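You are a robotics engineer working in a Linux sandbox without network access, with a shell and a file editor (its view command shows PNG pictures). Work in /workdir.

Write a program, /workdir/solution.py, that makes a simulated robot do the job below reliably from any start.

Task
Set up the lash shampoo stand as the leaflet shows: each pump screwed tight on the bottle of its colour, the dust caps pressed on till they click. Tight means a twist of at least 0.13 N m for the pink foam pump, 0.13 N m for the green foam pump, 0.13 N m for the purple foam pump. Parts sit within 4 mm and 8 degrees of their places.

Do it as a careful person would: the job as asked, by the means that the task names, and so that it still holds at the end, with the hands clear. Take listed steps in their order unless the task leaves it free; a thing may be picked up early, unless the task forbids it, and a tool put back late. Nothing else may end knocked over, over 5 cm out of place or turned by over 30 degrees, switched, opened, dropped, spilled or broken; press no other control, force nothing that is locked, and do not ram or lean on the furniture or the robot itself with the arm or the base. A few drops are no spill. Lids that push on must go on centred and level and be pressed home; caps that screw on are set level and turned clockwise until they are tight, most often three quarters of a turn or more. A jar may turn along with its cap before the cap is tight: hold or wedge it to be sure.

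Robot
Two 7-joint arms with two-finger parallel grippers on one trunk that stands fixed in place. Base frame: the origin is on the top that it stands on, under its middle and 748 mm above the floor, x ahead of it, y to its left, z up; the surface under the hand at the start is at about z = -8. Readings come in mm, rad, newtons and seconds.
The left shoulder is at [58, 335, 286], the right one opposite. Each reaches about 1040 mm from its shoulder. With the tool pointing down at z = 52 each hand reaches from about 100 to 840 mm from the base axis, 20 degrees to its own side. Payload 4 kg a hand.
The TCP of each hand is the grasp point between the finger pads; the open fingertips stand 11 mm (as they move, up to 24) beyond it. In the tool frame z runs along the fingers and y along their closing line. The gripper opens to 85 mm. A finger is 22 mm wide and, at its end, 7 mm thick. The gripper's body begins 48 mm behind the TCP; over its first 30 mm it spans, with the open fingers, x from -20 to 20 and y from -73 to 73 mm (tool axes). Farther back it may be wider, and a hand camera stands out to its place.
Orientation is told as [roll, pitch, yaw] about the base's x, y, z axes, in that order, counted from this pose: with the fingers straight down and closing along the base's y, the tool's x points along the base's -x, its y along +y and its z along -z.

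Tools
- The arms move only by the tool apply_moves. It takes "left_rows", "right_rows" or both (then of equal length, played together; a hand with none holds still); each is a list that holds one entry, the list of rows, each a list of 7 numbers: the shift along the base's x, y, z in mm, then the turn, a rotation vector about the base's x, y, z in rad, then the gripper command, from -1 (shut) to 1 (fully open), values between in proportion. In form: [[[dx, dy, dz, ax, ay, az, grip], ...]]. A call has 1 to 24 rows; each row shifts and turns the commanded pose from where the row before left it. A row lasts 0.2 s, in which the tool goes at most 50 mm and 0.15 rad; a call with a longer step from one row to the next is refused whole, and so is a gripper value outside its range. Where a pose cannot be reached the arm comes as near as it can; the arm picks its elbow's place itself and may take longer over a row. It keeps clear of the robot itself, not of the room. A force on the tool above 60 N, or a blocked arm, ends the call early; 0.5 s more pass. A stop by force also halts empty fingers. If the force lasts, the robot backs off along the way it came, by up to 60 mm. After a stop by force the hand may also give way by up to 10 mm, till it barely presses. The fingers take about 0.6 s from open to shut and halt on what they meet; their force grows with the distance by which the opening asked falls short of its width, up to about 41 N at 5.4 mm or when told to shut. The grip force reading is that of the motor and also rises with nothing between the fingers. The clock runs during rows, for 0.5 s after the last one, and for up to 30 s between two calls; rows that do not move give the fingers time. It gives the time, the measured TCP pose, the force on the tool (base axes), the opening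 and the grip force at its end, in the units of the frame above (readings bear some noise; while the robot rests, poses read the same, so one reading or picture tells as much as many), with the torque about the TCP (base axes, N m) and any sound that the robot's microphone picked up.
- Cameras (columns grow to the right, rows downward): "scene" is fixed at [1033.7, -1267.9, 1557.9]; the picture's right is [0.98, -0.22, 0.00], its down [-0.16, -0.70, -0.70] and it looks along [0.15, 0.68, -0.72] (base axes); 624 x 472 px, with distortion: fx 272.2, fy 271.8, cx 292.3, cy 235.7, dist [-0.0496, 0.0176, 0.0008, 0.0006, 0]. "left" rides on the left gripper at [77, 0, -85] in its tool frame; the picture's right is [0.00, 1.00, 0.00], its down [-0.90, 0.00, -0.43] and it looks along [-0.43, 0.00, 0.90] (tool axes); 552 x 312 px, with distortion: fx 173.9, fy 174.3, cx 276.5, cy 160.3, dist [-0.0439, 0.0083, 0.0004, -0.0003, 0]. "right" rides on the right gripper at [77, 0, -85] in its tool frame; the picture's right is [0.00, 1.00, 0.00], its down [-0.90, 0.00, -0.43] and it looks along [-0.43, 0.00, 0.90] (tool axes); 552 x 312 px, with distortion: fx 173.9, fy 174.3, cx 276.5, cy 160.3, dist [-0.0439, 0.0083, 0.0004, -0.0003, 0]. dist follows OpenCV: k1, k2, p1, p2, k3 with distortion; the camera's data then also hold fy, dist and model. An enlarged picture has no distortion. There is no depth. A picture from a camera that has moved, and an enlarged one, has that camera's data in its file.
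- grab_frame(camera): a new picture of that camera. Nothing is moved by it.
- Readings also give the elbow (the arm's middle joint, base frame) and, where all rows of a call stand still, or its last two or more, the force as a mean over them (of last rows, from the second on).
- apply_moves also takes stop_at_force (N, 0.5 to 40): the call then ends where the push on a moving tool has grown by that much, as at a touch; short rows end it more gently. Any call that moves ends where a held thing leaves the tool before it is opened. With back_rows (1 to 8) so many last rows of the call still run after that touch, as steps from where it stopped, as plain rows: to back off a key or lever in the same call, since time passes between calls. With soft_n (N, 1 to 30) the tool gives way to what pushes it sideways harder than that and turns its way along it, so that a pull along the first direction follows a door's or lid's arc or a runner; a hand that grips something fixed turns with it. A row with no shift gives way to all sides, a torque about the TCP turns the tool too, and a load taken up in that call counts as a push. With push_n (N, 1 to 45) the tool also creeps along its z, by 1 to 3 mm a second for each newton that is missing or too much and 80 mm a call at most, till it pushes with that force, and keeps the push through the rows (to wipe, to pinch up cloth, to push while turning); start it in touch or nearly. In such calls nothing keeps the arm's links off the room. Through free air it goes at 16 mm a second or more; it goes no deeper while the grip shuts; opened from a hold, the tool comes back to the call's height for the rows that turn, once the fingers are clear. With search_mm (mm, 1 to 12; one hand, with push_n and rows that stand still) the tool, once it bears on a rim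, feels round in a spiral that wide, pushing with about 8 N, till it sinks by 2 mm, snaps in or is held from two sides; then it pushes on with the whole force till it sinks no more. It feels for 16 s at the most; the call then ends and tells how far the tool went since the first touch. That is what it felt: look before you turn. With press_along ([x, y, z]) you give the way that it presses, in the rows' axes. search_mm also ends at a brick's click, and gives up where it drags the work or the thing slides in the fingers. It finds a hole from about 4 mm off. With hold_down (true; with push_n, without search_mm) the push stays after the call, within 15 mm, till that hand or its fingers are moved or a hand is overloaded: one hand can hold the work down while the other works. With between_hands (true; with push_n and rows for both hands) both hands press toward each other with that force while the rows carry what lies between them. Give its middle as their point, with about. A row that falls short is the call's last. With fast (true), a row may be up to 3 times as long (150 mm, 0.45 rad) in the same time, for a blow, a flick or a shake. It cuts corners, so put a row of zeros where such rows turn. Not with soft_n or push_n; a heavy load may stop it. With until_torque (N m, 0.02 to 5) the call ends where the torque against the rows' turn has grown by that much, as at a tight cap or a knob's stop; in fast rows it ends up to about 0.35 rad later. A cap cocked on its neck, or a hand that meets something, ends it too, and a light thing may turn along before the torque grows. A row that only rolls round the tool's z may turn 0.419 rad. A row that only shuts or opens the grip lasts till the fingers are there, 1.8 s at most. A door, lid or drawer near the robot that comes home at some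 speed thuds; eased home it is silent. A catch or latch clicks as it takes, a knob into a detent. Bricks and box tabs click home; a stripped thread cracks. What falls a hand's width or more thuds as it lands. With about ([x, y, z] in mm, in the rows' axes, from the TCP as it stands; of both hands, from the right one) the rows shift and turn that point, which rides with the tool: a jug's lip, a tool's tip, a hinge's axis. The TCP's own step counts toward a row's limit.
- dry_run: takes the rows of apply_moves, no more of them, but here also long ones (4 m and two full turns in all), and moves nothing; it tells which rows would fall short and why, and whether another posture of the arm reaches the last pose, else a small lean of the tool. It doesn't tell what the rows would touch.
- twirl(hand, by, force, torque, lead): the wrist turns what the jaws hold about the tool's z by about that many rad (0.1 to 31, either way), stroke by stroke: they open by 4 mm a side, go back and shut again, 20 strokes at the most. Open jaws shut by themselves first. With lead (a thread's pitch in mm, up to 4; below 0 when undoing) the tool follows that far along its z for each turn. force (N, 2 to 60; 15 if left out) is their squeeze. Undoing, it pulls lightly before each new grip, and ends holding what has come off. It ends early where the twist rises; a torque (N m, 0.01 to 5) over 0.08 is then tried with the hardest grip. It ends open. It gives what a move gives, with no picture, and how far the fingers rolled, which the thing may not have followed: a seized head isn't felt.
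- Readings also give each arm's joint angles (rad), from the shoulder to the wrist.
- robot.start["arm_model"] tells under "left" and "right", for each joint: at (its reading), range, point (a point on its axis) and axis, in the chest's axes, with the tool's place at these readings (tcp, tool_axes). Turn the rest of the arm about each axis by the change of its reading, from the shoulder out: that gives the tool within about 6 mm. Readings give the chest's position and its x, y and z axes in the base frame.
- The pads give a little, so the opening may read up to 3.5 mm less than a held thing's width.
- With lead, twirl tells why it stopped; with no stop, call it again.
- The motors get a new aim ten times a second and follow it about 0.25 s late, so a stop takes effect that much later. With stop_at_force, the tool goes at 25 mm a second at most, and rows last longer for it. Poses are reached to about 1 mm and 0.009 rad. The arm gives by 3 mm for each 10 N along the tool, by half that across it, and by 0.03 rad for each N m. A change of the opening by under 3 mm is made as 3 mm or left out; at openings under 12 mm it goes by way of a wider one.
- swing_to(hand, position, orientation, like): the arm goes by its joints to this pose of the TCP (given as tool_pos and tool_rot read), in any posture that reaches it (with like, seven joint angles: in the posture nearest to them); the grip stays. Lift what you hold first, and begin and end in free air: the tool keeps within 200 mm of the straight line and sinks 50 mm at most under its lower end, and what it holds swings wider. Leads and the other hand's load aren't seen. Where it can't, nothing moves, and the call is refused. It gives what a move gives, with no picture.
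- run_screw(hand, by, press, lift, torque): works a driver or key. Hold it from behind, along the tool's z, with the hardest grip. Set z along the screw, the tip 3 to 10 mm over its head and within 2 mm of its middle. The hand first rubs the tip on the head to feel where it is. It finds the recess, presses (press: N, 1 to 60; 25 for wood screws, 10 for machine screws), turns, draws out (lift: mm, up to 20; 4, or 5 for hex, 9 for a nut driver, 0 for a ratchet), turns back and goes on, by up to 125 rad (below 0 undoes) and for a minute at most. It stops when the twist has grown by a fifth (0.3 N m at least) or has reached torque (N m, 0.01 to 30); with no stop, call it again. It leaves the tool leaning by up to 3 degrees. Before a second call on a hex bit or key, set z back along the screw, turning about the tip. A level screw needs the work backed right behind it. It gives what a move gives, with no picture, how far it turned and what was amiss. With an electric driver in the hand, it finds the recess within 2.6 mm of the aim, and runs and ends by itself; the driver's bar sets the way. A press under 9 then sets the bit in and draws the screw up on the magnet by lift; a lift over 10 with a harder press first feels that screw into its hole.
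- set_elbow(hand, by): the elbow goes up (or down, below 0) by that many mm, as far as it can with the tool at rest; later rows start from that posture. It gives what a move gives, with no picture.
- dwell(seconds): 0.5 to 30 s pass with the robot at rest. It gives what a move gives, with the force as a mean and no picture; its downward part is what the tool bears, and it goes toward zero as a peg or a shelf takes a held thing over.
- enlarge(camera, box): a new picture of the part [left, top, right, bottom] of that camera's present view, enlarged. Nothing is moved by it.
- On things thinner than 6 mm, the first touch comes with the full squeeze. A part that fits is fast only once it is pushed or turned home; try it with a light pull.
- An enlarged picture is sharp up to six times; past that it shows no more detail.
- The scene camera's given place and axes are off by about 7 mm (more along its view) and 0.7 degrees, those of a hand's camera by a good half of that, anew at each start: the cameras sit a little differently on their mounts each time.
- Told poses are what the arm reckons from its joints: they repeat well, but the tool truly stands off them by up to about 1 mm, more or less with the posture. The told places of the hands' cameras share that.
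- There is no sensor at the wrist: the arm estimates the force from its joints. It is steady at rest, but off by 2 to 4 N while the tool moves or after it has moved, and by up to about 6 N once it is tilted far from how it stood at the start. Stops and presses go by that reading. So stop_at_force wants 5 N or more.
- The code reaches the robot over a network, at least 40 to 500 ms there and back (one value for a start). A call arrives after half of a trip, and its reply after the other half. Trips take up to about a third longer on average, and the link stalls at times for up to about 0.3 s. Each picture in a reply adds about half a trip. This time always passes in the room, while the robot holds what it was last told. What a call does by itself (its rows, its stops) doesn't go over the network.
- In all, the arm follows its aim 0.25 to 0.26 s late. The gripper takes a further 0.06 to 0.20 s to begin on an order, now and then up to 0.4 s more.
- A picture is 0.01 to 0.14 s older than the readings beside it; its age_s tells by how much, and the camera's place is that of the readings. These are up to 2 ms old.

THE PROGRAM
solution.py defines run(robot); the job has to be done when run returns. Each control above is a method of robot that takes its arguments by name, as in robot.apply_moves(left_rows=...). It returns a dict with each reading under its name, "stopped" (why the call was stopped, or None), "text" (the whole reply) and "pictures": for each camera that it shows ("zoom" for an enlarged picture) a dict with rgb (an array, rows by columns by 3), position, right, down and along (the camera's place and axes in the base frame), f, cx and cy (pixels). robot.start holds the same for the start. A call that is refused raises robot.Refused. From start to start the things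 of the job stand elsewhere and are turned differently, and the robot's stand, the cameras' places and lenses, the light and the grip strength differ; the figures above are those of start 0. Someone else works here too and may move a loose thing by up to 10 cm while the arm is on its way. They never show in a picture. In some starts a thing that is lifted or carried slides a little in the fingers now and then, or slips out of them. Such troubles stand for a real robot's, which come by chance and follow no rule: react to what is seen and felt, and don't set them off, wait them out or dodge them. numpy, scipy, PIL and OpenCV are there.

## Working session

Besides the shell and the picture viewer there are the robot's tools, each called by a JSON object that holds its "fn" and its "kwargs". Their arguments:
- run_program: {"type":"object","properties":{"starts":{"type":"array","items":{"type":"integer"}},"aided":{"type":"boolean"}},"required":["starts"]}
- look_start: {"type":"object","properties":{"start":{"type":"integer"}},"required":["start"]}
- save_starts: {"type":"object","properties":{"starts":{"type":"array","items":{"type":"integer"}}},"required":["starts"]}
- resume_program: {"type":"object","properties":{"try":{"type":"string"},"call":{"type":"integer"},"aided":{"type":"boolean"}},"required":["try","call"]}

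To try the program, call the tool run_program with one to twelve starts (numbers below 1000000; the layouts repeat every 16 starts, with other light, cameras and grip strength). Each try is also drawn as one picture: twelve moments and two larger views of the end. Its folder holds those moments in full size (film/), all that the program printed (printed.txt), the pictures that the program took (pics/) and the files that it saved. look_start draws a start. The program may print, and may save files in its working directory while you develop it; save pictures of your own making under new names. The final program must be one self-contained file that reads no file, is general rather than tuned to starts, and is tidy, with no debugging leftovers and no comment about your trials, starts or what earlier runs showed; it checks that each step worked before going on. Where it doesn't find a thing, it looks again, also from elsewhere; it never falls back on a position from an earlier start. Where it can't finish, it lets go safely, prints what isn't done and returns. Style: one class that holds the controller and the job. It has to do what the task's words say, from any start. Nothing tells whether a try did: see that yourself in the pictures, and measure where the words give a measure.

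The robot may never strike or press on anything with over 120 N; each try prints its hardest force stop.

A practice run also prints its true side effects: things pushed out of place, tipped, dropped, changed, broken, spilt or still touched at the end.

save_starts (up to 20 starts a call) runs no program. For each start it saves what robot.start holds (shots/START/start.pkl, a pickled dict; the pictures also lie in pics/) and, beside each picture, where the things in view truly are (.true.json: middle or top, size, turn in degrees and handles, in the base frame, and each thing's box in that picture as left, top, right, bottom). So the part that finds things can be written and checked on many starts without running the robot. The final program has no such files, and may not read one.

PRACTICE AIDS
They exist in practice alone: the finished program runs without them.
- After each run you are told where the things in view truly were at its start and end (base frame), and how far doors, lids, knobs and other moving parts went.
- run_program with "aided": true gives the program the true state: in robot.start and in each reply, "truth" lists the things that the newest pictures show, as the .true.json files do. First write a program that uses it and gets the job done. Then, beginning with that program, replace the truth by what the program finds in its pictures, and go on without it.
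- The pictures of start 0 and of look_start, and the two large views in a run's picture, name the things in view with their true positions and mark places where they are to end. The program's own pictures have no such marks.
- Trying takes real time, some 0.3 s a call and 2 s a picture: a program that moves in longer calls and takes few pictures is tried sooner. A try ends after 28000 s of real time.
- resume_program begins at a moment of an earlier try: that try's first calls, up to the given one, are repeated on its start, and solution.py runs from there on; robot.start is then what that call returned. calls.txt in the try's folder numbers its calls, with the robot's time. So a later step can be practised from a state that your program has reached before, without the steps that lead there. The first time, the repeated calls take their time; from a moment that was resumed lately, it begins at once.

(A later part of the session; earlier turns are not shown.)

```bash
cd /workdir; grep -nE "Setback|press_home|snap" -A3 runs/053_start186/log.txt | cut -c1-220 | head -80; cat src/60_job.py
```

```text
61:Setback: the pink bottle slipped out of the fingers.
62-[240 321s cpu51] back_off
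63-[241 323s cpu52] == install pink bottle
64-[241 323s cpu52] locate pink bottle
--
232:[830 1221s cpu121] press_home cap
233-[833 1223s cpu121]  stand moved 0.5 score 0.44 err [ 0.   0.5 -0.7] tilt 0/0 yaw 25.0
234-[837 1228s cpu121]     ! ['stopped in row 3 (right hand): F'] [437.7, -76.3, 164.6] [0.9, -1.3, -0.9]
235-[838 1229s cpu121]     ! ['stopped in row 2 (right hand): F'] [438.5, -76.6, 164.5] [2.0, -1.5, 1.0]
236:[839 1231s cpu121]     ! ['heard: snap'] [439.0, -74.8, 162.9] [-7.0, -5.1, 45.1]
237-[841 1234s cpu122] == install cap
238-[841 1234s cpu122] locate cap
239-[846 1244s cpu122]  recognise cap 4.0 [844, 846] True 0.40 col 1.25 std 1.00 [806.4 126.4  25.5] moved [-1.1  0.   0.5] err [0.4 1.4 0.1] tilt 0/0 yaw -67.0
--
254:[891 1297s cpu124] press_home cap
255-[894 1300s cpu124]  stand moved 0.5 score 0.42 err [ 0.   0.1 -0.7] tilt 0/0 yaw 25.0
256-[898 1304s cpu124]     ! ['stopped in row 4 (left hand): F'] [498.3, -48.8, 163.5] [0.6, -0.6, 2.1]
257-[899 1306s cpu124]     ! ['stopped in row 2 (left hand): F'] [498.8, -48.8, 163.5] [1.1, 0.2, 0.8]
258:[900 1308s cpu124]     ! ['heard: snap'] [500.3, -50.0, 162.0] [-6.5, 7.3, 44.7]
259-[902 1310s cpu124] == install cap
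260-[902 1310s cpu124] locate cap
261-[907 1318s cpu124]  recognise cap 4.0 [905, 907] True 0.33 col 1.25 std 1.00 [771.7  58.4  24.3] moved [-0.8  0.1 -0.6] err [-0.3  0.4 -1.1] tilt 0/0 yaw 5.0
--
275:[939 1353s cpu126] press_home cap
276-[942 1355s cpu127]  stand moved 0.8 score 0.42 err [ 0.1  0.2 -0.7] tilt 0/0 yaw 25.0
277-[946 1360s cpu127]     ! ['stopped in row 4 (left hand): F'] [560.5, -18.7, 163.7] [-0.6, 0.0, 1.7]
278-[947 1361s cpu127]     ! ['stopped in row 2 (left hand): F'] [560.4, -19.0, 163.8] [0.5, 0.2, 0.5]
279:[948 1363s cpu127]     ! ['heard: snap'] [563.6, -20.4, 161.8] [-6.0, 5.8, 44.8]
280-[950 1365s cpu127] == install brush
281-[950 1365s cpu127] locate brush
282-[957 1380s cpu128]  recognise brush 4.0 [955, 957] True 0.47 col 1.00 std 1.00 [ 255.8 -286.3   63.1] moved [ 0.1 -0.1 -0.5] err [ 0.8  0.7 -0.7] tilt 0/0 yaw 46.0
    # ------------------------------------------------------------------ making parts fast

    @staticmethod
    def poses_over(part, station):
        """Upright tool poses at a station of a seated part, in steps of ten degrees clockwise."""
        return make_pose(part.foot + UP * station, yaw_matrix(-np.radians(np.arange(0, 360, 10))) @ TOOL_DOWN)

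    def teams(self, pump, bottle):
        """Ways to turn a pump, the best first: a hand, its arc, and a grasp of the other hand on the bottle, if any."""
        turns, found = self.poses_over(pump, COLLAR_TOP + fingertip(SHOULDER_WIDTH) - THREAD_TRAVEL), []

        def add(hand, costs, grasp, extra):
            for count in (4, 6, 9, 13, 19, 25):
                arcs = np.add.outer(np.arange(len(turns)), np.arange(count)) % len(turns)
                arc = arcs[costs[arcs].mean(1).argmin()]
                found.append(Record(hand=hand, arc=turns[arc], grasp=grasp, cost=extra + costs[arc].mean() + 12 / count))

        for hand in HANDS:
            costs = self.rate(hand, turns, [UP * 55], SHOULDER_WIDTH + 14, [pump, bottle])
            covers = self.cover(self.posture(hand, shifted(turns[:, None], np.outer((0, 25, 55), UP))), SHOULDER_WIDTH + 14)
            add(hand, costs, None, 20 - 4 * pump.failures)
            for grip in self.grips("bottle", BRACING_HOLDS, range(46, 89, 6), True, 9.0, [OTHER[hand]]):
                poses = self.part_pose(bottle) @ self.grip_poses(grip, np.radians(np.arange(0, 360, 7.5)))
                for pose, cost in zip(poses, self.rate_picks(grip, poses, [bottle]) + self.staleness(bottle, poses)):
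                    if np.isfinite(cost):
                        gaps = apart(covers, self.cover(self.posture(grip.hand, pose), grip.width)).min(1)
                        add(hand, costs + np.where(gaps > 2, 3 * np.exp(-gaps / 15), np.inf), Record(grip=grip, pose=pose), cost)
        return sorted((team for team in found if np.isfinite(team.cost)), key=lambda team: team.cost)

    def team_up(self, pump):
        """Has one hand hold a pump's bottle, if that can be done, and brings the other one over the pump."""
        bottle = next(part for part in self.parts if (part.kind, part.colour) == ("bottle", pump.colour))
        for team in distinct(self.teams(pump, bottle), lambda team: team.grasp.pose if team.grasp else team.arc[0], 8):
            if team.grasp is None:
                self.park(OTHER[team.hand])
            elif self.reach_for(team.grasp):
                self.close_on(bottle, team.grasp, self.confirm(pump, team.grasp.grip.hand))
            else:
                continue
            self.parked.discard(team.hand)
            team.arc = shifted(team.arc, (pump.foot - team.arc[0, :3, 3]) * (1, 1, 0))
            if self.go(team.hand, shifted(team.arc[0], UP * 55), [*team.arc[::3], team.arc[-1]]):
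                return team
            break
        raise Trouble(f"no hand gets over the {self.name(pump)}")

    def roll(self, hand, angle, pace, **options):
        """Turns an upright hand clockwise by an angle."""
        count = max(int(np.ceil(abs(angle) / pace)), 1)
        return self.play(hand, [(0, 0, 0, 0, 0, -angle / count)] * count, **options)

    def felt_twist(self, hand, **options):
        """The mean reading of the twist against a hand over a few small clockwise steps."""
        return np.mean([self.roll(hand, 0.05, 0.05, **options)[hand + "_moment"][2] for _ in range(7)][2:])

    def grip_shoulder(self, hand, pose):
        """Shuts the fingers on a pump's shoulder, just over its collar."""
        for tries in range(5):
            self.settle(hand, pose)
            width = self.set_jaws(hand, SHOULDER_WIDTH - 7)
            if -1 - tries / 2 < width - SHOULDER_WIDTH < 2:
                return
            self.set_jaws(hand, SHOULDER_WIDTH + 14)
            pose = shifted(pose, UP * (1.5 if width > SHOULDER_WIDTH else -2.0))
        raise Trouble("the fingers did not find the pump's shoulder")

    def tighten(self, team):
        """Turns a pump stroke by stroke till it resists; returns the twist that it then bears."""
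        hand, start, stroke = team.hand, shifted(team.arc[0], UP * (THREAD_TRAVEL + 1)), np.radians(10) * (len(team.arc) - 1)
        push, enough = (SCREW_PUSH, 2 * TIGHT_TWIST) if team.grasp else (JAM_PUSH, 1.2 * TIGHT_TWIST)
        self.opening[hand] = SHOULDER_WIDTH + 14
        self.move(hand, shifted(start, UP * 32))
        self.lower(hand, start, 8.0)
        turns, twist, stalled = 0.0, 0.0, False
        while twist < enough and turns < 2 * THREAD_TURNS + stalled:
            idle = self.felt_twist(hand) if stalled else None
            self.grip_shoulder(hand, start)
            self.play(hand, np.zeros((3, 6)), push_n=push)
            if stalled:
                twist, stalled = self.felt_twist(hand, push_n=push) - idle, False
            else:
                stalled = bool(self.roll(hand, stroke, 0.2, push_n=push, until_torque=0.35)["stopped"]) or turns > THREAD_TURNS
            start[2, 3] = min(start[2, 3], self.pose(hand)[2, 3])
            back = (pose_steps(np.array([self.pose(hand), start]))[0, 5] + 0.5) % (2 * np.pi) - 0.5
            turns += max(back, 0.3) / (2 * np.pi)
            self.play(hand, np.zeros((3, 6)), push_n=2)
            self.set_jaws(hand, SHOULDER_WIDTH + 14)
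            if twist < enough:
                self.roll(hand, -back, 0.4)
        return twist

    def screw(self, pump):
        """Screws a pump on, and checks its twist and how deep it sits."""
        twist = self.tighten(self.team_up(pump))
        self.back_off()
        if twist < TIGHT_TWIST:
            raise Trouble(f"the {self.name(pump)} did not come tight")
        seat = np.r_[pump.seat[:2], SEAT_HEIGHT["pump"] - THREAD_TRAVEL]
        self.note_seated(pump, seat + UP)
        self.locate(pump)
        if not self.is_on(pump, seat, 3.0):
            raise Trouble(f"the {self.name(pump)} is tight but not all the way down")

    def press_home(self, cap):
        """Presses on a cap with the fingertips till it clicks or sits at the height of one that has."""
        poses = self.poses_over(cap, SHAPES["cap"][-1][1] + fingertip(14.0))
        options = [Record(hand=hand, pose=pose, cost=cost + (hand in self.parked)) for hand in HANDS for pose, cost in
                   zip(poses, self.rate(hand, poses, [UP * 50], 25.0, [cap]) + 0.3 * self.effort(hand, poses)) if np.isfinite(cost)]
        for option in distinct(sorted(options, key=lambda option: option.cost), lambda option: option.pose, 8):
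            hand, home = option.hand, option.pose
            if self.travel(hand, shifted(home, UP * 50), [home], 85.0):
                break
        else:
            raise Trouble("no hand gets over the cap")
        if self.check_stand(hand) > 8:
            raise Trouble("the stand has moved")
        home = shifted(home, (cap.foot - home[:3, 3]) * (1, 1, 0))
        self.opening[hand] = 14.0
        self.settle(hand, shifted(home, UP * 14))
        if self.lower(hand, shifted(home, -UP * 9)) and self.pose(hand)[2, 3] < home[2, 3] + 9:
            self.play(hand, np.zeros((8, 6)), push_n=CAP_PUSH)
            cap.fast = cap.clicked or -4 < self.pose(hand)[2, 3] - home[2, 3] < 1
            self.play(hand, np.zeros((4, 6)), push_n=2)
        self.move(hand, shifted(home, UP * 50))
        if not cap.fast:
            raise Trouble("the cap did not click")

    # ------------------------------------------------------------------ the job

    def install(self, part):
        self.at_work = part
        self.bring(part)
        if part.kind == "pump":
            self.screw(part)
        elif part.kind == "cap" and not part.clicked:
            self.press_home(part)
        part.fast, self.dead_ends = True, {hand: [] for hand in HANDS}

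    def difficulty(self, part):
        if self.holder(part):
            return -100.0
        grasps = self.grasps(part, self.seat_for(part)) if part.foot is not None else []
        return (grasps[0].cost if grasps else 12.0) + 5 * max(part.failures - 2, 0) - 20 * (part.foot is None)

    def attempt(self, step, *arguments):
        """Runs a step and tells whether it worked; if not, the hands are drawn clear."""
        try:
            step(*arguments)
            return True
        except (Trouble, self.robot.Refused) as trouble:
            print(f"Setback: {trouble}.")
            self.back_off()
            return False

    def install_all(self):
        """Installs the parts kind by kind, the easiest of each first; tells whether all are done."""
        for kind in ("bottle", "pump", "cap", "brush"):
            while pending := [part for part in self.parts if part.kind == kind and not part.fast]:
                part = min(pending, key=self.difficulty) if len(pending) > 1 else pending[0]
                part.failures += not self.attempt(self.install, part)
                if part.foot is not None and part.seat is None:
                    part.letdowns.append(part.seen_at)
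                if part.failures >= ATTEMPTS:
                    return False
        return True

    def review(self):
        """Looks the finished stand over; a cap or brush that is not seen in its place is still to do."""
        views = self.close_views(self.fixed["stand"][:3, 3] + 70 * UP, 240, 115, 3)
        for part in self.parts:
            if not part.colour:
                part.fast = self.recognise(part, self.part_pose(part), views, 2.0) > SEEN and self.is_on(part, part.seat)

    def clear_hand(self, hand):
        """Sets down what a hand still holds, right under it if no better place can be reached, and parks it."""
        if self.held[hand]:
            self.attempt(self.set_down, hand, self.seat_for(self.held[hand].part))
        if self.held[hand]:
            self.lower(hand, shifted(self.pose(hand), UP * (self.table - self.pose(hand)[2, 3])))
            self.let_go(hand)
        self.park(hand)

    def run(self):
        if any(self.attempt(self.get_bearings) for _ in range(3)) and self.install_all():
            self.attempt(self.review)
            self.install_all()
        for hand in sorted(HANDS, key=lambda hand: self.held[hand] is None):
            any(self.attempt(self.clear_hand, hand) for _ in range(2))
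        undone = [self.name(part) for part in self.parts if not part.fast]
        print(f"Not done: {', '.join(undone)}." if undone else "The stand is set up.")


def run(robot):
    LashStandJob(robot).run()
```

```bash
cd /workdir; ls runs/052_start186 | head -20; sed -n '820,827p;883,889p;930,938p' runs/052_start186/calls.txt | cut -c1-260; cat runs/052_start186/printed.txt | tail; grep -n "clicked" src/*.py; grep -n "CAP_PUSH" src/*.py
```

```text
calls.txt
film
film.png
pics
printed.txt
solution.py
820 1220.4 s apply_moves
821 1221.1 s apply_moves
822 1222.6 s apply_moves
823 1223.7 s apply_moves
824 1225.8 s apply_moves
825 1227.2 s apply_moves
826 1228.2 s apply_moves
827 1231.3 s swing_to
883 1297.0 s apply_moves
884 1298.5 s apply_moves
885 1299.6 s apply_moves
886 1301.8 s apply_moves
887 1303.2 s apply_moves
888 1304.1 s apply_moves
889 1306.4 s swing_to
930 1349.8 s apply_moves
931 1350.5 s apply_moves
932 1352.0 s apply_moves
933 1353.2 s apply_moves
934 1355.4 s apply_moves
935 1356.7 s apply_moves
936 1357.7 s apply_moves
937 1361.5 s swing_to
938 1364.5 s swing_to
The stand is set up.
src/00_head.py:429:                             missed_at=None, letdowns=[], in_doubt=False, clicked=False, fast=False, failures=0)
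src/10_motion.py:6:        self.at_work.clicked |= bool(re.search(r"heard:.*(snap|click)", reply["text"]))
src/50_handle.py:36:        part.foot, part.seat, part.clicked = None, None, False
src/60_job.py:122:            cap.fast = cap.clicked or -4 < self.pose(hand)[2, 3] - home[2, 3] < 1
src/60_job.py:135:        elif part.kind == "cap" and not part.clicked:
src/00_head.py:127:TIGHT_TWIST, SCREW_PUSH, JAM_PUSH, CAP_PUSH = 0.13, 15.0, 45.0, 45.0
src/60_job.py:121:            self.play(hand, np.zeros((8, 6)), push_n=CAP_PUSH)
```

```bash
cd /workdir; cat src/10_motion.py | sed -n 1,140p; cat tmp/press.py; cat mk.sh; cat src/dev_log.py
```

```text
    # ------------------------------------------------------------------ robot

    def call(self, control, **arguments):
        reply = getattr(self.robot, control)(**arguments)
        self.state.update(reply)
        self.at_work.clicked |= bool(re.search(r"heard:.*(snap|click)", reply["text"]))
        return reply

    def pose(self, hand):
        axes = Rotation.from_euler("xyz", self.state[hand + "_tool_rot"]).as_matrix() @ TOOL_DOWN
        return make_pose(self.state[hand + "_tool_pos"], axes)

    def angles(self, hand):
        return np.array(self.state[hand + "_joint angles"])

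    def rows(self, hand, steps):
        grip = float(np.clip(self.opening[hand] / 42.5 - 1, -1, 1))
        return {hand + "_rows": [[[float(v) for v in step] + [grip] for step in steps]]}

    def play(self, hand, steps, **options):
        """Runs rows in as many calls as it takes and returns the last reply."""
        for chunk in np.array_split(np.asarray(steps, float), -(-len(steps) // 24)):
            reply = self.call("apply_moves", **self.rows(hand, chunk), **options)
            if reply["stopped"]:
                break
        self.check_grip(hand)
        if re.search("blocked|passed its limit", reply["stopped"] or ""):
            raise Trouble(f"the {hand} arm met something: {reply['stopped']}")
        return reply

    def check_grip(self, hand):
        held = self.held[hand]
        if held and self.state[hand + "_opening"] < held.opening - 2.5:
            held.part.seen_at, self.held[hand] = self.pose(hand)[:3, 3], None
            raise Trouble(f"the {self.name(held.part)} slipped out of the fingers")

    @staticmethod
    def name(part):
        return f"{part.colour} {part.kind}" if part.colour else part.kind

    def set_jaws(self, hand, opening):
        self.opening[hand] = float(np.clip(opening, 0, 85))
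        self.play(hand, np.zeros((1, 6)))
        return self.state[hand + "_opening"]

    def move(self, hand, goal, stride=40.0, **options):
        """Moves straight to a pose nearby."""
        return self.play(hand, leg(self.pose(hand), goal, stride), **options)

    def lower(self, hand, goal, force=6.0):
        """Moves straight toward a pose till the tool meets something; tells whether it did."""
        for _ in range(4):
            before, idle = self.pose(hand)[:3, 3], np.array(self.state[hand + "_contact_force"])
            stopped = self.move(hand, goal, 10.0, stop_at_force=force)["stopped"]
            pushed = np.dot(idle - self.state[hand + "_contact_force"], unit(goal[:3, 3] - before))
            if pushed > force + 1 or not stopped:
                return pushed > force + 1
            if norm(self.pose(hand)[:3, 3] - before) < 1.0:
                break
        return True

    def settle(self, hand, goal):
        """Moves to a pose and takes out what the arm misses it by."""
        for _ in range(3):
            self.move(hand, goal, 25.0)
            miss = pose_steps(np.array([self.pose(hand), goal]))[0]
            if norm(miss[:3]) < 0.35 and norm(miss[3:]) < 0.005:
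                break

    # ------------------------------------------------------------------ reach and room

    def shoulder(self, hand):
        return np.array(self.state["chest position"]) + (60.0, 330.0 if hand == "left" else -330.0, 0.0)

    def links(self, hand, angles):
        """The joints' points and axes, and the tool's pose, for sets of joint angles."""
        model = self.arm_model[hand]
        moved = make_pose(self.state["chest position"], np.transpose(self.state["chest axes"]))
        points, axes = [], []
        for k, (point, axis) in enumerate(zip(np.array(model["point"]), unit(model["axis"]))):
            turn = turn_matrix(np.multiply.outer(angles[..., k] - model["at"][k], axis))
            moved = moved @ make_pose(point - turn @ point, turn)
            points.append(transform(moved, [point])[..., 0, :])
            axes.append(moved[..., :3, :3] @ axis)
        return Record(points=np.stack(points, -2), axes=np.stack(axes, -2), elbow=points[3], wrist=points[5],
                      tool=moved @ make_pose(model["tcp"], np.transpose(model["tool_axes"])))

    def posture(self, hand, poses):
        """Roughly, the arm's reach, elbow, wrist and joint angles for tool poses, with the elbow up and out.

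        The angles come in two sets, the second with the wrist flipped."""
        side = SIDES[hand]
        wrist = poses[..., :3, 3] - WRIST_TO_TCP * poses[..., :3, 2]
        line = wrist - self.shoulder(hand)
        reach, ahead = norm(line), unit(line)
        along = np.minimum((reach ** 2 + UPPER_ARM ** 2 - FOREARM ** 2) / (2 * reach), UPPER_ARM - 0.5)
        left = unit(np.cross(UP, ahead))
        bulge = unit(np.cross(ahead, left) + ELBOW_OUT * side * left)
        upper = along[..., None] * ahead + np.sqrt(UPPER_ARM ** 2 - along ** 2)[..., None] * bulge
        hinge = np.cross(bulge, ahead)
        upper_axes, fore_axes = (np.stack([np.cross(hinge, link), hinge, link], -1) for link in (unit(upper), unit(line - upper)))
        flex = np.arccos(np.clip((upper_axes * fore_axes)[..., 2:].sum(-2), -1, 1))
        in_forearm = np.swapaxes(fore_axes, -1, -2) @ poses[..., :3, :3] * (-1, -1, 1)
        angles = np.concatenate([zyz_angles(upper_axes), flex, zyz_angles(in_forearm)], -1)
        flipped = (angles - np.pi * np.sign(angles) * (0, 0, 0, 0, 1, 0, 1)) * (1, 1, 1, 1, 1, -1, 1)
        return Record(reach=reach, elbow=self.shoulder(hand) + upper, wrist=wrist, tool=poses,
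                      angles=np.array([angles, flipped]) * (-side, 1, side, 1, side, 1, side))

    def solve(self, hand, pose, angles):
        """The joint angles, near to the given ones, that take the tool to a pose or as near to it as they can."""
        low, high = np.transpose(self.arm_model[hand]["range"])
        for _ in range(12):
            arm = self.links(hand, angles)
            rates = np.hstack([np.cross(arm.axes, arm.tool[:3, 3] - arm.points), 300 * arm.axes])
            miss = pose_steps(np.array([arm.tool, pose]))[0] * (1, 1, 1, 300, 300, 300)
            if norm(miss) < 0.05:
                break
            change = rates @ np.linalg.solve(rates.T @ rates + (40 + 30 * norm(miss)) * np.eye(6), miss)
            angles = np.clip(angles + change / max(1, norm(change) / 0.4), low + (0.02, 0.02, 0.02, 0.15, 0.02, 0.02, 0.02), high - 0.02)
        return angles

    @staticmethod
    def strain(posture):
        """For either set of angles: zero for an easy posture, rising to one at the joints' ends."""
        azimuth, _, _, _, twist, bend, roll = np.moveaxis(np.abs(posture.angles), -1, 0)
        return functools.reduce(np.maximum, [0, (posture.reach - 670) / 58, (340 - posture.reach) / 75, (azimuth - 2.3) / 0.6,
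                                             twist - 1.6, (bend - 1.65) / 0.33, (0.55 - bend) / 0.35, (roll - 2.3) / 0.6])

    def boxes(self, skip):
        return [(pose @ middle, half) for kind, pose in self.fixed.items() if kind not in skip
                for middle, half in fixed_boxes(kind)["floor" in skip and kind.endswith("tray"):]]

    def overhang(self, points):
        """How far points lie outside the stretch of table on which the things of the job stand."""
        corners = np.vstack([transform(pose, half * np.array([(-1, -1, 0), (1, -1, 0), (1, 1, 0), (-1, 1, 0)]))
                             for pose, half in self.boxes(())])
        sides = ConvexHull(corners[:, :2]).equations
        return (points[..., :2] @ sides[:, :2].T + sides[:, 2]).max(-1)

    def gaps(self, points, skip=()):
exec(open('/workdir/tmp/data.py').read())
import re
A=[];B=[]
for f in sorted(glob.glob('runs/04[1-7]*/log.txt')+glob.glob('runs/05*/log.txt')):
    L=open(f).read().split('\n'); t=[l for l in L if '] table ' in l]
    if not t: continue
    home=float(t[0].split(' table ')[1].split()[0])+32+74+34+fingertip(14.0)
    z=lambda l:float(re.findall(r'\] \[([^\]]*)\]',l)[0].split(',')[2])-home
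    for i,l in enumerate(L):
        if 'heard: snap' in l:
            try: A.append(z(l)); B.append(z(L[i-1]))
            except Exception as e: print(f,l[:150])
print(len(A),np.percentile(A,(0,2,10,50,90,98,100)),np.percentile(B,(0,2,10,50,90,98,100)))
#!/bin/bash
# ./mk.sh            dev build;  ./mk.sh final ; ./mk.sh RUN CALL  resume build
cd /workdir/src
if [ "$1" = final ]; then cat [0-9]*.py > ../solution.py
else cat [0-9]*.py dev_log.py > ../solution.py; [ -n "$2" ] && echo "RESUME = ('$1', $2)" >> ../solution.py; fi
python3 -m py_compile ../solution.py && wc -l ../solution.py


# ---- dev only: logging wrapper
import pickle, time, copy, os
np.set_printoptions(precision=1, suppress=True, linewidth=220)
cv2.setNumThreads(1)
Base = LashStandJob
class LashStandJob(Base):
    dropped = set(); dice = np.random.default_rng()
    n = 0; depth = 0; truth = {}; log = None; pics = 0
    def say(self, *a):
        print(f"[{self.n} {self.state['t']:.0f}s cpu{time.process_time():.0f}]" + " " * self.depth, *a, flush=True)
    def __init__(self, robot):
        if RESUME: robot.start.setdefault('arm_model', pickle.load(open('/workdir/shots/0/start.pkl', 'rb'))['arm_model'])
        super().__init__(robot)
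    def snapshot(self, field=False):
        return {k: ({a: b for a, b in v.items() if a not in ('pictures', 'arm_model')} if k == 'state' else v) for k, v in vars(self).items() if k not in ('robot', 'log', 'depth') and (field or k != 'field')}
    def dump(self, tag, **data):
        if self.log is None: self.log = open('log.pkl', 'wb')
        pickle.dump((tag, self.n, data), self.log); self.log.flush()
    def call(self, control, **a):
        if DROPS and control == 'swing_to' and self.held[a['hand']] and id(self.held[a['hand']].part) not in self.dropped and self.dice.random() < DROPS:
            h = a['hand']; self.dropped.add(id(self.held[h].part)); q = self.angles(h); q = q + self.dice.uniform(0.05, 1) * (np.array(a['like']) - q); p = self.links(h, q).tool
            self.call('swing_to', hand=h, position=p[:3, 3].tolist(), like=q.tolist(), orientation=Rotation.from_matrix(p[:3, :3] @ TOOL_DOWN).as_euler("xyz").tolist())
            pp = self.pose(h) @ self.held[h].in_hand; self.say('FORCED DROP', self.name(self.held[h].part), self.middle(self.held[h].part.kind, pp), pp[:3, 2])
            o = self.opening[h]; self.opening[h] = 70; self.call('apply_moves', **self.rows(h, np.zeros((5, 6)))); self.opening[h] = o
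            return self.call('apply_moves', **self.rows(h, np.zeros((1, 6))))
        self.n += 1
        try: r = super().call(control, **a)
        except self.robot.Refused as e:
            self.say('   REFUSED', control, np.array(a.get('position', 0)), np.array(a.get('like', 0)), str(e)[:300]); self.dump('refused', state=self.snapshot(), a=a); raise
        if control == 'swing_to' and np.abs(self.angles(a['hand']) - a['like']).max() > 0.12: self.say('   posture off', np.round(self.angles(a['hand']) - a['like'], 2).tolist(), np.array(a['like']))
        for t in r.get('truth') or []:
            if 'size' in t and control == 'enlarge': self.seen.append(t)
        extra = [l.split(';')[0].replace('the force on the tool changed by as much as was asked', 'F')[:150] for l in r['text'].split('\n') if l.startswith(('heard', 'stopped')) or 'short' in l]
        if extra:
            h = a.get('hand') or ('left' if 'left_rows' in a else 'right')
            self.say('   !', extra, r.get(h + '_tool_pos'), r.get(h + '_contact_force'))
        return r
    seen = []
    def can_follow(self, hand, path):
        real = self.robot; got = []
        self.robot = Record(Refused=real.Refused, dry_run=lambda **a: got.append(real.dry_run(**a)) or got[-1])
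        try: ok = super().can_follow(hand, path)
        finally: self.robot = real
        self.n += 1
        if not ok:
            self.say('   dry run refused', hand, path[-1][:3, 3], got[0]['text'][:330].replace('\n', ' ') if got else 'REFUSED')
            self.dump('dry', state=self.snapshot(), hand=hand, path=path, text=got[0]['text'] if got else '')
        return ok
    def picture(self, hand, box):
        self.seen = []
        v = super().picture(hand, box); self.pics += 1; v.id = self.n
        self.dump('view', id=v.id, truth=self.seen, load=v.load, jpg=cv2.imencode('.jpg', v.rgb, [cv2.IMWRITE_JPEG_QUALITY, 97, cv2.IMWRITE_JPEG_SAMPLING_FACTOR, cv2.IMWRITE_JPEG_SAMPLING_FACTOR_444])[1],
                  **{k: getattr(v, k) for k in ('hand', 'f', 'told', 'tool', 'centre', 'opening')})
        return v
    def err(self, kind, pose, colour=None):
        n = dict(bottle='foamer bottle', pump='foam pump', cap='dust cap', brush='cleansing brush', stand='foamer stand')[kind]
        c = pose[:3, 3] + pose[:3, 2] * (SHAPES[kind][-1][1] / 2 if kind in SHAPES else -16)
        T = [t for t in self.seen if n in t['name'] and (not colour or colour in t['name'])]
        if not T: return ''
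        t = min(T, key=lambda t: norm(c - t['centre']))
        return f"err {c - t['centre']} tilt {np.degrees(np.arccos(np.clip(pose[2, 2], -1, 1))):.0f}/{t['tilt']} yaw {t['yaw']}"
    def fit(self, *a, **k):
        r = super().fit(*a, **k); self.last_fit = r; self.scores.append(r[1]); return r
    scores = []
    def recognise(self, part, pose, views, size=4.0):
        self.dump('recognise', state=self.snapshot(), part=[p is part for p in self.parts].index(True), pose=pose, views=[v.id for v in views], size=size)
        s = super().recognise(part, pose, views, size); p = self.last_fit[0]; ok = s > SEEN
        if ok: p = self.part_pose(part)
        self.say('recognise', self.name(part), size, [v.id for v in views], ok, f'{s:.2f} col {self.likeness(part, p, views):.2f} std {self.steadiness(part, p):.2f}', self.middle(part.kind, p), 'moved', self.middle(part.kind, p) - self.middle(part.kind, pose), self.err(part.kind, p, part.colour))
        return s
    def confirm(self, part, hand):
        st = pickle.dumps(self.snapshot()); a = part.seen_at
        try: return super().confirm(part, hand)
        finally:
            self.dump('confirm', state=pickle.loads(st), hand=hand, views=[self.n]); p, s = self.last_fit
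            self.say('confirm', f'{s:.2f}', 'moved', self.middle(part.kind, p) - a, self.err(part.kind, p, part.colour))
    def search(self, part, views, rests, near, reach=1200):
        self.dump('search', state=self.snapshot(), part=[p is part for p in self.parts].index(True), views=[v.id for v in views], rests=rests, near=near, reach=reach)
        r = super().search(part, views, rests, near, reach)
        self.say('search', self.name(part), len(views), [(round(float(s), 2), self.middle(part.kind, p).round().tolist(), round(float(p[2, 2]), 1)) for p, s in r[:4]], 'TRUE', [(t['centre'], t['tilt']) for t in self.seen if part.kind in t['name'] and 'tray' not in t['name'] and (part.colour or '') in t['name']]); return r
    def check_hold(self, hand):
        self.scores = []; st = pickle.dumps(self.snapshot()); r = super().check_hold(hand); h = self.held[hand]
        self.dump('hold', state=pickle.loads(st), hand=hand, after=h.in_hand, views=[self.n])
        self.say('hold', f'slid {r:.1f} scores {self.scores[0]:.2f} {max(self.scores):.2f} w {self.state[hand + "_opening"]}', self.err(h.part.kind, self.pose(hand) @ h.in_hand, h.part.colour)); return r
    def check_stand(self, hand):
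        self.scores = []; st = pickle.dumps(self.snapshot()); r = super().check_stand(hand)
        self.dump('stand', state=pickle.loads(st), hand=hand, after=self.fixed['stand'], views=[self.n])
        self.say('stand', f'moved {r:.1f} score {self.scores[0]:.2f}' + ' DOUBT' * int(self.stand_in_doubt), self.err('stand', self.fixed['stand'])); return r
    def roll(self, hand, angle, pace, **k):
        p = self.pose(hand); r = super().roll(hand, angle, pace, **k); self.twists.append(r[hand + '_moment'][2])
        if 'until_torque' in k: self.say('stroke', hand, f'{turn_between(p, self.pose(hand)):.2f}/{angle:.2f}', self.pose(hand)[:3, 3], 'w', r[hand + '_opening'], r[hand + '_contact_force'], 'Mz', r[hand + '_moment'][2])
        return r
    twists = []
    def felt_twist(self, hand, **k):
        self.twists = []; r = super().felt_twist(hand, **k); self.say('twist', k, self.twists, f'{r:.2f}'); return r
    def team_up(self, pump):
        self.dump('team', state=self.snapshot()); t = super().team_up(pump); self.say('team', t.hand, len(t.arc), f'c{t.cost:.1f}', t.grasp and vars(t.grasp.grip)); return t
    def way_out(self, part, g):
        r = super().way_out(part, g)
        self.say('grasp %s st%d sl%d side%d d%d c%.1f' % (g.grip.hand, g.grip.station, round(np.degrees(g.grip.slant)), g.grip.side, g.grip.depth, g.cost), None if r is None else r[-1]); return r
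    def set_jaws(self, hand, opening):
        r = super().set_jaws(hand, opening)
        if (r > opening + 1 or opening < 15) and abs(r - 29.2) > 0.7: self.say('jaws', round(float(opening), 1), r, self.state[hand + '_grasp_force'])
        return r
    def go(self, hand, goal, then=()):
        r = super().go(hand, goal, then)
        if not r: self.say('   no way', hand, self.pose(hand)[:3, 3], goal[:3, 3]); self.dump('noway', state=self.snapshot(), hand=hand, goal=goal, then=then)
        return r
    def attempt(self, step, *a):
        global LIMIT; LIMIT -= 1
        if LIMIT < 0: raise KeyboardInterrupt
        self.dump('attempt', state=self.snapshot()); self.say('==', step.__name__, *[self.name(x) if isinstance(x, Record) else x for x in a])
        return super().attempt(step, *a)
    def get_bearings(self):
        if RESUME:
            f = open(f'/workdir/runs/{RESUME[0]}/log.pkl', 'rb'); state = self.state
            while True:
                tag, n, data = pickle.load(f)
                if tag == 'field': self.field = data['field']; self.field.distance = self.field.distance.astype(np.float32)
                if 'state' in data and n == RESUME[1]: break
            vars(self).update(data['state']); self.state.update(state); return
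        super().get_bearings()
        if self.field: self.dump('field', field=Record(origin=self.field.origin, cell=self.field.cell, distance=np.clip(np.rint(self.field.distance), -100, 127).astype(np.int8)))
        self.say('table', round(self.table, 1), {k: (p[:2, 3].round().tolist(), round(np.degrees(np.arctan2(p[1, 0], p[0, 0])))) for k, p in self.fixed.items()})
def _trace(name):
    inner = getattr(LashStandJob, name)
    def traced(self, *a, **k):
        self.say(name, *[self.name(x) if isinstance(x, Record) else x for x in a if isinstance(x, (Record, str))]); self.depth += 1
        try: return inner(self, *a, **k)
        finally: self.depth -= 1
    traced.__name__ = name; setattr(LashStandJob, name, traced)
for _n in 'locate nudge set_down carry insert let_go screw press_home back_off survey_table review'.split(): _trace(_n)
def run(robot):
    import resource, traceback, sys
    with open('log.txt', 'w') as f, contextlib.redirect_stdout(f):
        try: LashStandJob(robot).run()
        except KeyboardInterrupt: print('limit')
        except Exception: traceback.print_exc(file=f); print('CRASH')
    L = open('log.txt').read().split('\n')
    print(L[-2], 'setbacks', sum('Setback' in l for l in L), 'MB', resource.getrusage(resource.RUSAGE_SELF).ru_maxrss // 1024)
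RESUME = None; LIMIT = 1000; DROPS = 0
```

```bash
cd /workdir; grep -nE "recognise pink (pump|bottle)" runs/053_start186/log.txt | cut -c1-200 | tail -3; sed -n 215,232p runs/053_start186/log.txt | cut -c1-200; sed -n 1,200p src/50_handle.py
```

```text
128:[478 690s cpu84]  recognise pink pump 4.0 [476, 478] True 0.41 col 1.00 std 1.00 [520.3  80.7  16.8] moved [-0.3  0.5  0.8] err [-0.1  1.2 -0.2] tilt 90/90 yaw -67.0
141:[517 751s cpu88]  recognise pink pump 4.0 [515, 517] True 0.32 col 1.00 std 1.00 [436.8 -76.9  92. ] moved [ 0.1 -0.1 -0. ] err [-0.2  0.1  0.5] tilt 0/0 yaw 28.0
158:[634 921s cpu93]   recognise pink pump 4.0 [628, 634] True 0.29 col 1.00 std 1.00 [437.  -76.9  87.2] moved [ 0.2 -0.3 -0.1] err [-0.   0.1 -0.3] tilt 0/0 yaw -151.0
[792 1176s cpu118] == install cap
[792 1176s cpu118] locate cap
[796 1184s cpu118]  recognise cap 4.0 [794, 796] True 0.35 col 1.25 std 1.00 [713.6 -30.2  19.4] moved [-0.7 -0.2  1.2] err [ 0.6  0.8 -0. ] tilt 0/0 yaw -124.0
[796 1184s cpu119] grasp right st21 sl12 side1 d10 c2.8 [ 0.  0. 45.]
[800 1188s cpu119] confirm 0.21 moved [-0.2  0.5 -0.1] err [ 0.4  1.3 -0.1] tilt 0/0 yaw -124.0
[806 1194s cpu119] jaws 30.5 34.8 36.3
[808 1196s cpu119] hold slid 1.0 scores 0.34 0.37 w 34.8 err [1.1 1.1 1.5] tilt 0/0 yaw -124.0
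[808 1196s cpu119] carry right
[815 1204s cpu120]  hold slid 0.5 scores 0.27 0.28 w 34.8 err [0.2 0.8 1.1] tilt 1/0 yaw -65.0
[816 1204s cpu120]  stand moved 1.2 score 0.21 err [ 0.5  0.5 -0.7] tilt 0/0 yaw 25.0
[816 1204s cpu120] insert right
[820 1209s cpu120]     ! ['stopped in row 5 (right hand): F'] [439.3, -78.7, 145.1] [-0.2, -2.8, 0.2]
[821 1210s cpu120]     ! ['stopped in row 3 (right hand): F'] [439.2, -78.6, 136.8] [-1.6, -0.1, 0.2]
[822 1211s cpu120]     ! ['stopped in row 2 (right hand): F'] [439.3, -78.6, 136.8] [1.3, 0.4, -0.8]
[822 1211s cpu120] let_go right
[825 1214s cpu120] locate cap
[830 1221s cpu121]  recognise cap 4.0 [828, 830] True 0.31 col 1.25 std 1.00 [438.5 -76.8 125.5] moved [ 0.3 -0.5 -2.1] err [ 0.5  1.2 -0.9] tilt 0/0 yaw -64.0
[830 1221s cpu121] press_home cap
    # ------------------------------------------------------------------ handling parts

    def reach_for(self, grasp, then=()):
        """Brings a hand to where it is a straight way from a grasp; tells whether it could."""
        return self.travel(grasp.grip.hand, shifted(grasp.pose, -60 * grasp.pose[:3, 2]), [grasp.pose, *then], grasp.grip.opening)

    def close_on(self, part, grasp, correction):
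        """Goes on to a grasp, shifted by a correction, and shuts the fingers on the part; returns their opening."""
        hand, goal = grasp.grip.hand, shifted(grasp.pose, correction)
        part.tried.append(goal)
        self.move(hand, shifted(goal, -30 * goal[:3, 2]))
        if self.lower(hand, goal, 8.0) and norm(self.pose(hand)[:3, 3] - goal[:3, 3]) > 4:
            raise Trouble(f"the fingers met something on their way to the {self.name(part)}")
        self.settle(hand, goal)
        opening = self.set_jaws(hand, grasp.grip.width - SQUEEZE[part.kind])
        widest = max(2 * radius for first, last, radius in SHAPES[part.kind] if first - 13 < grasp.grip.station < last + 13)
        if not grasp.grip.width - 3.8 < opening < widest + (3.5 if part.kind == "brush" else 0.75):
            raise Trouble(f"the fingers did not close on the {self.name(part)}")
        return opening

    def take(self, part, grasps):
        """Picks a part up by the first grasp that the arm can get to; returns the hand, or None."""
        for grasp in distinct(grasps, lambda grasp: grasp.pose, 10):
            hand, way_out = grasp.grip.hand, self.way_out(part, grasp)
            if way_out and self.reach_for(grasp, shifted(grasp.pose, way_out)):
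                break
        else:
            return None
        opening = self.close_on(part, grasp, self.confirm(part, hand))
        tool = self.pose(hand)
        in_hand = np.linalg.inv(tool) @ self.part_pose(part)
        axis = unit(in_hand[:3, 2] * (1, 0, 1))
        held_point = (in_hand[:3, 3] + grasp.grip.station * in_hand[:3, 2]) * (1, 0, 1)
        self.held[hand] = Record(part=part, width=max(grasp.grip.width, opening), opening=opening, tries=0,
                                 in_hand=make_pose(held_point - grasp.grip.station * axis, axis_frame(axis)))
        part.foot, part.seat, part.clicked = None, None, False
        for way in way_out:
            self.move(hand, shifted(tool, way), 20.0)
        self.check_hold(hand)
        return hand

    def nudge(self, part):
        """Pushes a part that can't be gripped where it lies a little way toward free room."""
        for push in distinct(self.pushes(part), lambda push: push.pose, 8):
            hand, hover, end = push.hand, shifted(push.pose, -60 * push.pose[:3, 2]), shifted(push.pose, push.way)
            if self.travel(hand, hover, [push.pose, end], 1.0):
                part.tried.append(push.pose)
                if not self.lower(hand, push.pose):
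                    self.move(hand, end, 10.0, stop_at_force=7)
                    self.note(part, shifted(self.part_pose(part), 0.7 * (self.pose(hand)[:3, 3] - push.pose[:3, 3])))
                    self.move(hand, push.pose, 15.0)
                self.back_off()
                return self.follow_stand()
        raise Trouble(f"found no way to grip the {self.name(part)}")

    def check_hold(self, hand):
        """Looks at how the held part lies in the fingers; returns by how far its ends have slid."""
        held, tool = self.held[hand], self.pose(hand)
        kind, before = held.part.kind, tool @ held.in_hand
        view = self.look(hand, self.middle(kind, before), 0.55 * SHAPES[kind][-1][1] + 12)
        along, hinge = before[:3, 2], tool[:3, 1]
        across, pivot = np.cross(hinge, along), before[:3, 3] + self.held_station(hand) * along
        give, proof = (0.15, 0.11) if kind == "brush" else (1.0, 0.07)
        sliding = np.array([[*along, 0, 0, 0], [*(give * across), 0, 0, 0],
                            0.02 * np.r_[np.cross(hinge, self.middle(kind, before) - pivot), hinge]])
        play = np.array([[*(0.4 * hinge), 0, 0, 0], [0, 0, 0, *(0.004 * across)]])
        kept, score = self.fit(kind, before, [view], np.vstack([0.4 * sliding, play]), ["load"], (1.0, 0.5))
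        shifts = [give * out * tool[:3, 2] for out in (-6, 0, 6, 12)]
        shifts += [slide * along for slide in (-40, -32, -24, -16, -8, 8, 16, 24) if abs(slide) < 1.5 * SAG[kind] + 9]
        guesses = [twisted(kept, np.r_[shift, turn * hinge], pivot - shift) for shift in shifts for turn in (-0.4, -0.2, 0, 0.2, 0.4)]
        slid, slid_score = max((self.fit(kind, guess, [view], np.vstack([3 * sliding, play]), ["load"]) for guess in guesses),
                               key=lambda result: result[1])
        pose = slid if slid_score > max(1.15 * score, score + proof, SEEN) else kept
        held.in_hand = np.linalg.inv(tool) @ pose
        ends = [(0, 0, 0), (0, 0, SHAPES[kind][-1][1])]
        return norm(transform(pose, ends) - transform(before, ends)).max()

    def held_station(self, hand):
        """The station of the held part that lies between the pads."""
        return transform(np.linalg.inv(self.held[hand].in_hand), [(0, 0, 12)])[0, 2]

    def let_go(self, hand):
        """Opens the fingers where the held part stands, and draws the hand back."""
        held, self.held[hand] = self.held[hand], None
        pose = self.pose(hand)
        self.note(held.part, pose @ held.in_hand)
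        held.part.tried, held.part.letdowns = [], []
        self.set_jaws(hand, held.width + 10)
        self.move(hand, shifted(pose, -20 * pose[:3, 2]), 10.0)
        self.move(hand, shifted(pose, -55 * pose[:3, 2]))

    def set_down(self, hand, seat):
        """Sets the held part on a tray so that it can be taken by a better grasp."""
        for pose in distinct(self.rest_options(hand, seat), lambda pose: pose, 12):
            if self.travel(hand, shifted(pose, UP * 50), [pose]):
                self.check_hold(hand)
                self.move(hand, shifted(pose, UP * 15))
                self.lower(hand, shifted(pose, -UP * 8))
                return self.let_go(hand)
        raise Trouble(f"found no place to set the {self.name(self.held[hand].part)} down")

    def upright_over(self, hand, seat):
        """The pose, nearest to the hand's own, in which the held part stands on a seat."""
        part = self.pose(hand) @ self.held[hand].in_hand
        lean = np.cross(part[:3, 2], UP)
        axes = turn_matrix(unit(lean) * np.arctan2(norm(lean), part[2, 2])) @ part[:3, :3]
        return make_pose(self.seat_pose(seat)[:3, 3], axes) @ np.linalg.inv(self.held[hand].in_hand)

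    def carry(self, hand, seat):
        """Brings the held part upright over its seat; tells whether the arm can."""
        held = self.held[hand]
        rise = UP * (SEAT_WAY[held.part.kind] + SAG[held.part.kind] + MARGIN)
        for tries in range(4):
            self.seek_stand(hand)
            poses, costs = self.seat_options(hand, held.part.kind, held.in_hand, held.width, seat)
            costs += 0.15 * self.effort(hand, poses)
            options = poses[np.argsort(costs)[:np.isfinite(costs).sum()]]
            if not any(self.travel(hand, shifted(pose, rise), [pose]) for pose in distinct(options, lambda pose: pose, 8)):
                return False
            if max(self.check_hold(hand), self.check_stand(hand)) < 4 and (tries or not self.stand_in_doubt):
                break
        return True

    def insert(self, hand, seat):
        """Lowers the held part onto its seat. Where it meets a rim, it feels round for the opening, mostly in
        the direction in which the pads leave the part free to tilt."""
        held = self.held[hand]
        kind, goal = held.part.kind, self.upright_over(hand, seat)
        step, stretch = FEELING[kind]
        cells = sorted(itertools.product(range(-7, 8), range(-2, 3)), key=lambda cell: np.hypot(cell[0] / stretch, cell[1]))
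        offsets = np.array(cells[:25]) @ [step * np.cross(goal[:3, 1], UP), 0.75 * step * goal[:3, 1]]
        height = SEAT_WAY[kind] + 8
        for taps, offset in enumerate(offsets):
            self.settle(hand, shifted(goal, offset + UP * height))
            if not self.lower(hand, shifted(goal, offset - UP * 9)):
                raise Trouble(f"the {self.name(held.part)} met nothing where its seat should be")
            height = self.pose(hand)[2, 3] - goal[2, 3]
            if height < (6 if taps < 4 else min(SEAT_WAY[kind] - 10, 25)):
                return
            height += 4
            self.move(hand, shifted(self.pose(hand), UP * 4))
            if taps % 6 == 0 and max(self.check_hold(hand), self.check_stand(hand)) > 4:
                raise Trouble(f"the {self.name(held.part)} or the stand has shifted")
            if kind == "cap" and taps == 6:
                held.in_hand = held.in_hand @ CAP_FLIP
                raise Trouble("the cap seems to be upside down")
        raise Trouble(f"the {self.name(held.part)} did not go in")

    def withdraw(self, hand):
        """Takes a hand out from among the things by the freer way, or by the other one where that is barred."""
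        held = self.held[hand]
        if not held and self.state[hand + "_opening"] > self.opening[hand] + 2:
            self.set_jaws(hand, self.state[hand + "_opening"] + 9)
        pose = self.pose(hand)
        ways = [UP * 100, UP * 50] if held else [-65 * pose[:3, 2], UP * 65]
        costs = [self.rate(hand, shifted(pose, way / 2)[None], [way / 2], self.opening[hand], [], self.load(hand), -50)[0] for way in ways]
        for k in np.argsort(np.add(costs, (0, 2))):
            with contextlib.suppress(Trouble):
                return self.move(hand, shifted(pose, ways[k]), 20.0)

    def back_off(self):
        """Takes both hands out from among the things, the upper one first."""
        for hand in sorted(HANDS, key=lambda hand: -self.pose(hand)[2, 3]):
            with contextlib.suppress(Trouble, self.robot.Refused):
                height = self.pose(hand)[2, 3]
                if height < SAFE_HEIGHT - 40:
                    self.withdraw(hand)
                if not self.parked and not self.held[hand] and self.pose(OTHER[hand])[2, 3] < height and self.fixed:
                    self.park(hand)

    def pick_up(self, part, seat):
        """Takes a part, if it can by a grasp that also serves to seat it; returns the hand, or None."""
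        direct = self.grasps(part, seat)
        return (self.take(part, [grasp for grasp in direct if grasp.cost < 9]) or self.take(part, self.grasps(part))
                or self.take(part, direct) or self.take(part, self.grasps(part, play=LEAST_PLAY)))

    def holder(self, part):
        return next((hand for hand in HANDS if self.held[hand] and self.held[hand].part is part), None)

    def bring(self, part):
        """Puts a part on its seat, with a change of grip where that is needed, and sees that it is there."""
        for _ in range(6):
            if not self.holder(part):
                self.locate(part)
                for other in [other for other in self.parts if other.in_doubt]:
                    with contextlib.suppress(Trouble):
                        self.locate(other, everywhere=False)
                if self.is_on(part, self.seat_for(part)):
                    return
                if not self.pick_up(part, self.seat_for(part)):
                    self.nudge(part)
                    continue
            hand, seat = self.holder(part), self.seat_for(part)
            self.held[hand].tries += 1
            well_held = abs(self.held_station(hand) - HOLDS[part.kind][0][0]) < 20
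            if self.held[hand].tries <= 2 and well_held and self.carry(hand, seat):
                self.insert(hand, seat)
                self.let_go(hand)
            else:
                self.set_down(hand, seat)
```

```bash
cd /workdir; cat > solution.py <<'E'
import numpy as np
def run(robot):
    s = robot.start
    hand = min(("left","right"), key=lambda h: s[h+"_tool_pos"][2])
    g = 14/42.5-1
    print(hand, s[hand+"_tool_pos"], s[hand+"_tool_rot"], s[hand+"_opening"], s[hand+"_contact_force"])
    def play(rows, **k):
        r = robot.apply_moves(**{hand+"_rows": [[list(map(float,x))+[g] for x in rows]]}, **k)
        print(len(rows), k, r[hand+"_tool_pos"], r[hand+"_contact_force"], r[hand+"_moment"], [l[:120] for l in r["text"].split("\n") if l.startswith(("heard","stopped"))])
    def truth():
        r = robot.grab_frame(camera=hand)
        print([(t["name"], t["centre"], t.get("tilt")) for t in r["truth"] if ("cap" in t["name"] or "pink" in t["name"]) and t["centre"][2] > 50])
    truth()
    play(np.zeros((8,6)), push_n=45); truth()
    play(np.zeros((4,6)), push_n=2); truth()
    play(np.zeros((20,6)), push_n=45); truth()
    play(np.zeros((4,6)), push_n=2); truth()
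    play([[0,0,20,0,0,0]]); truth()
E
```

```text
(no output)
```

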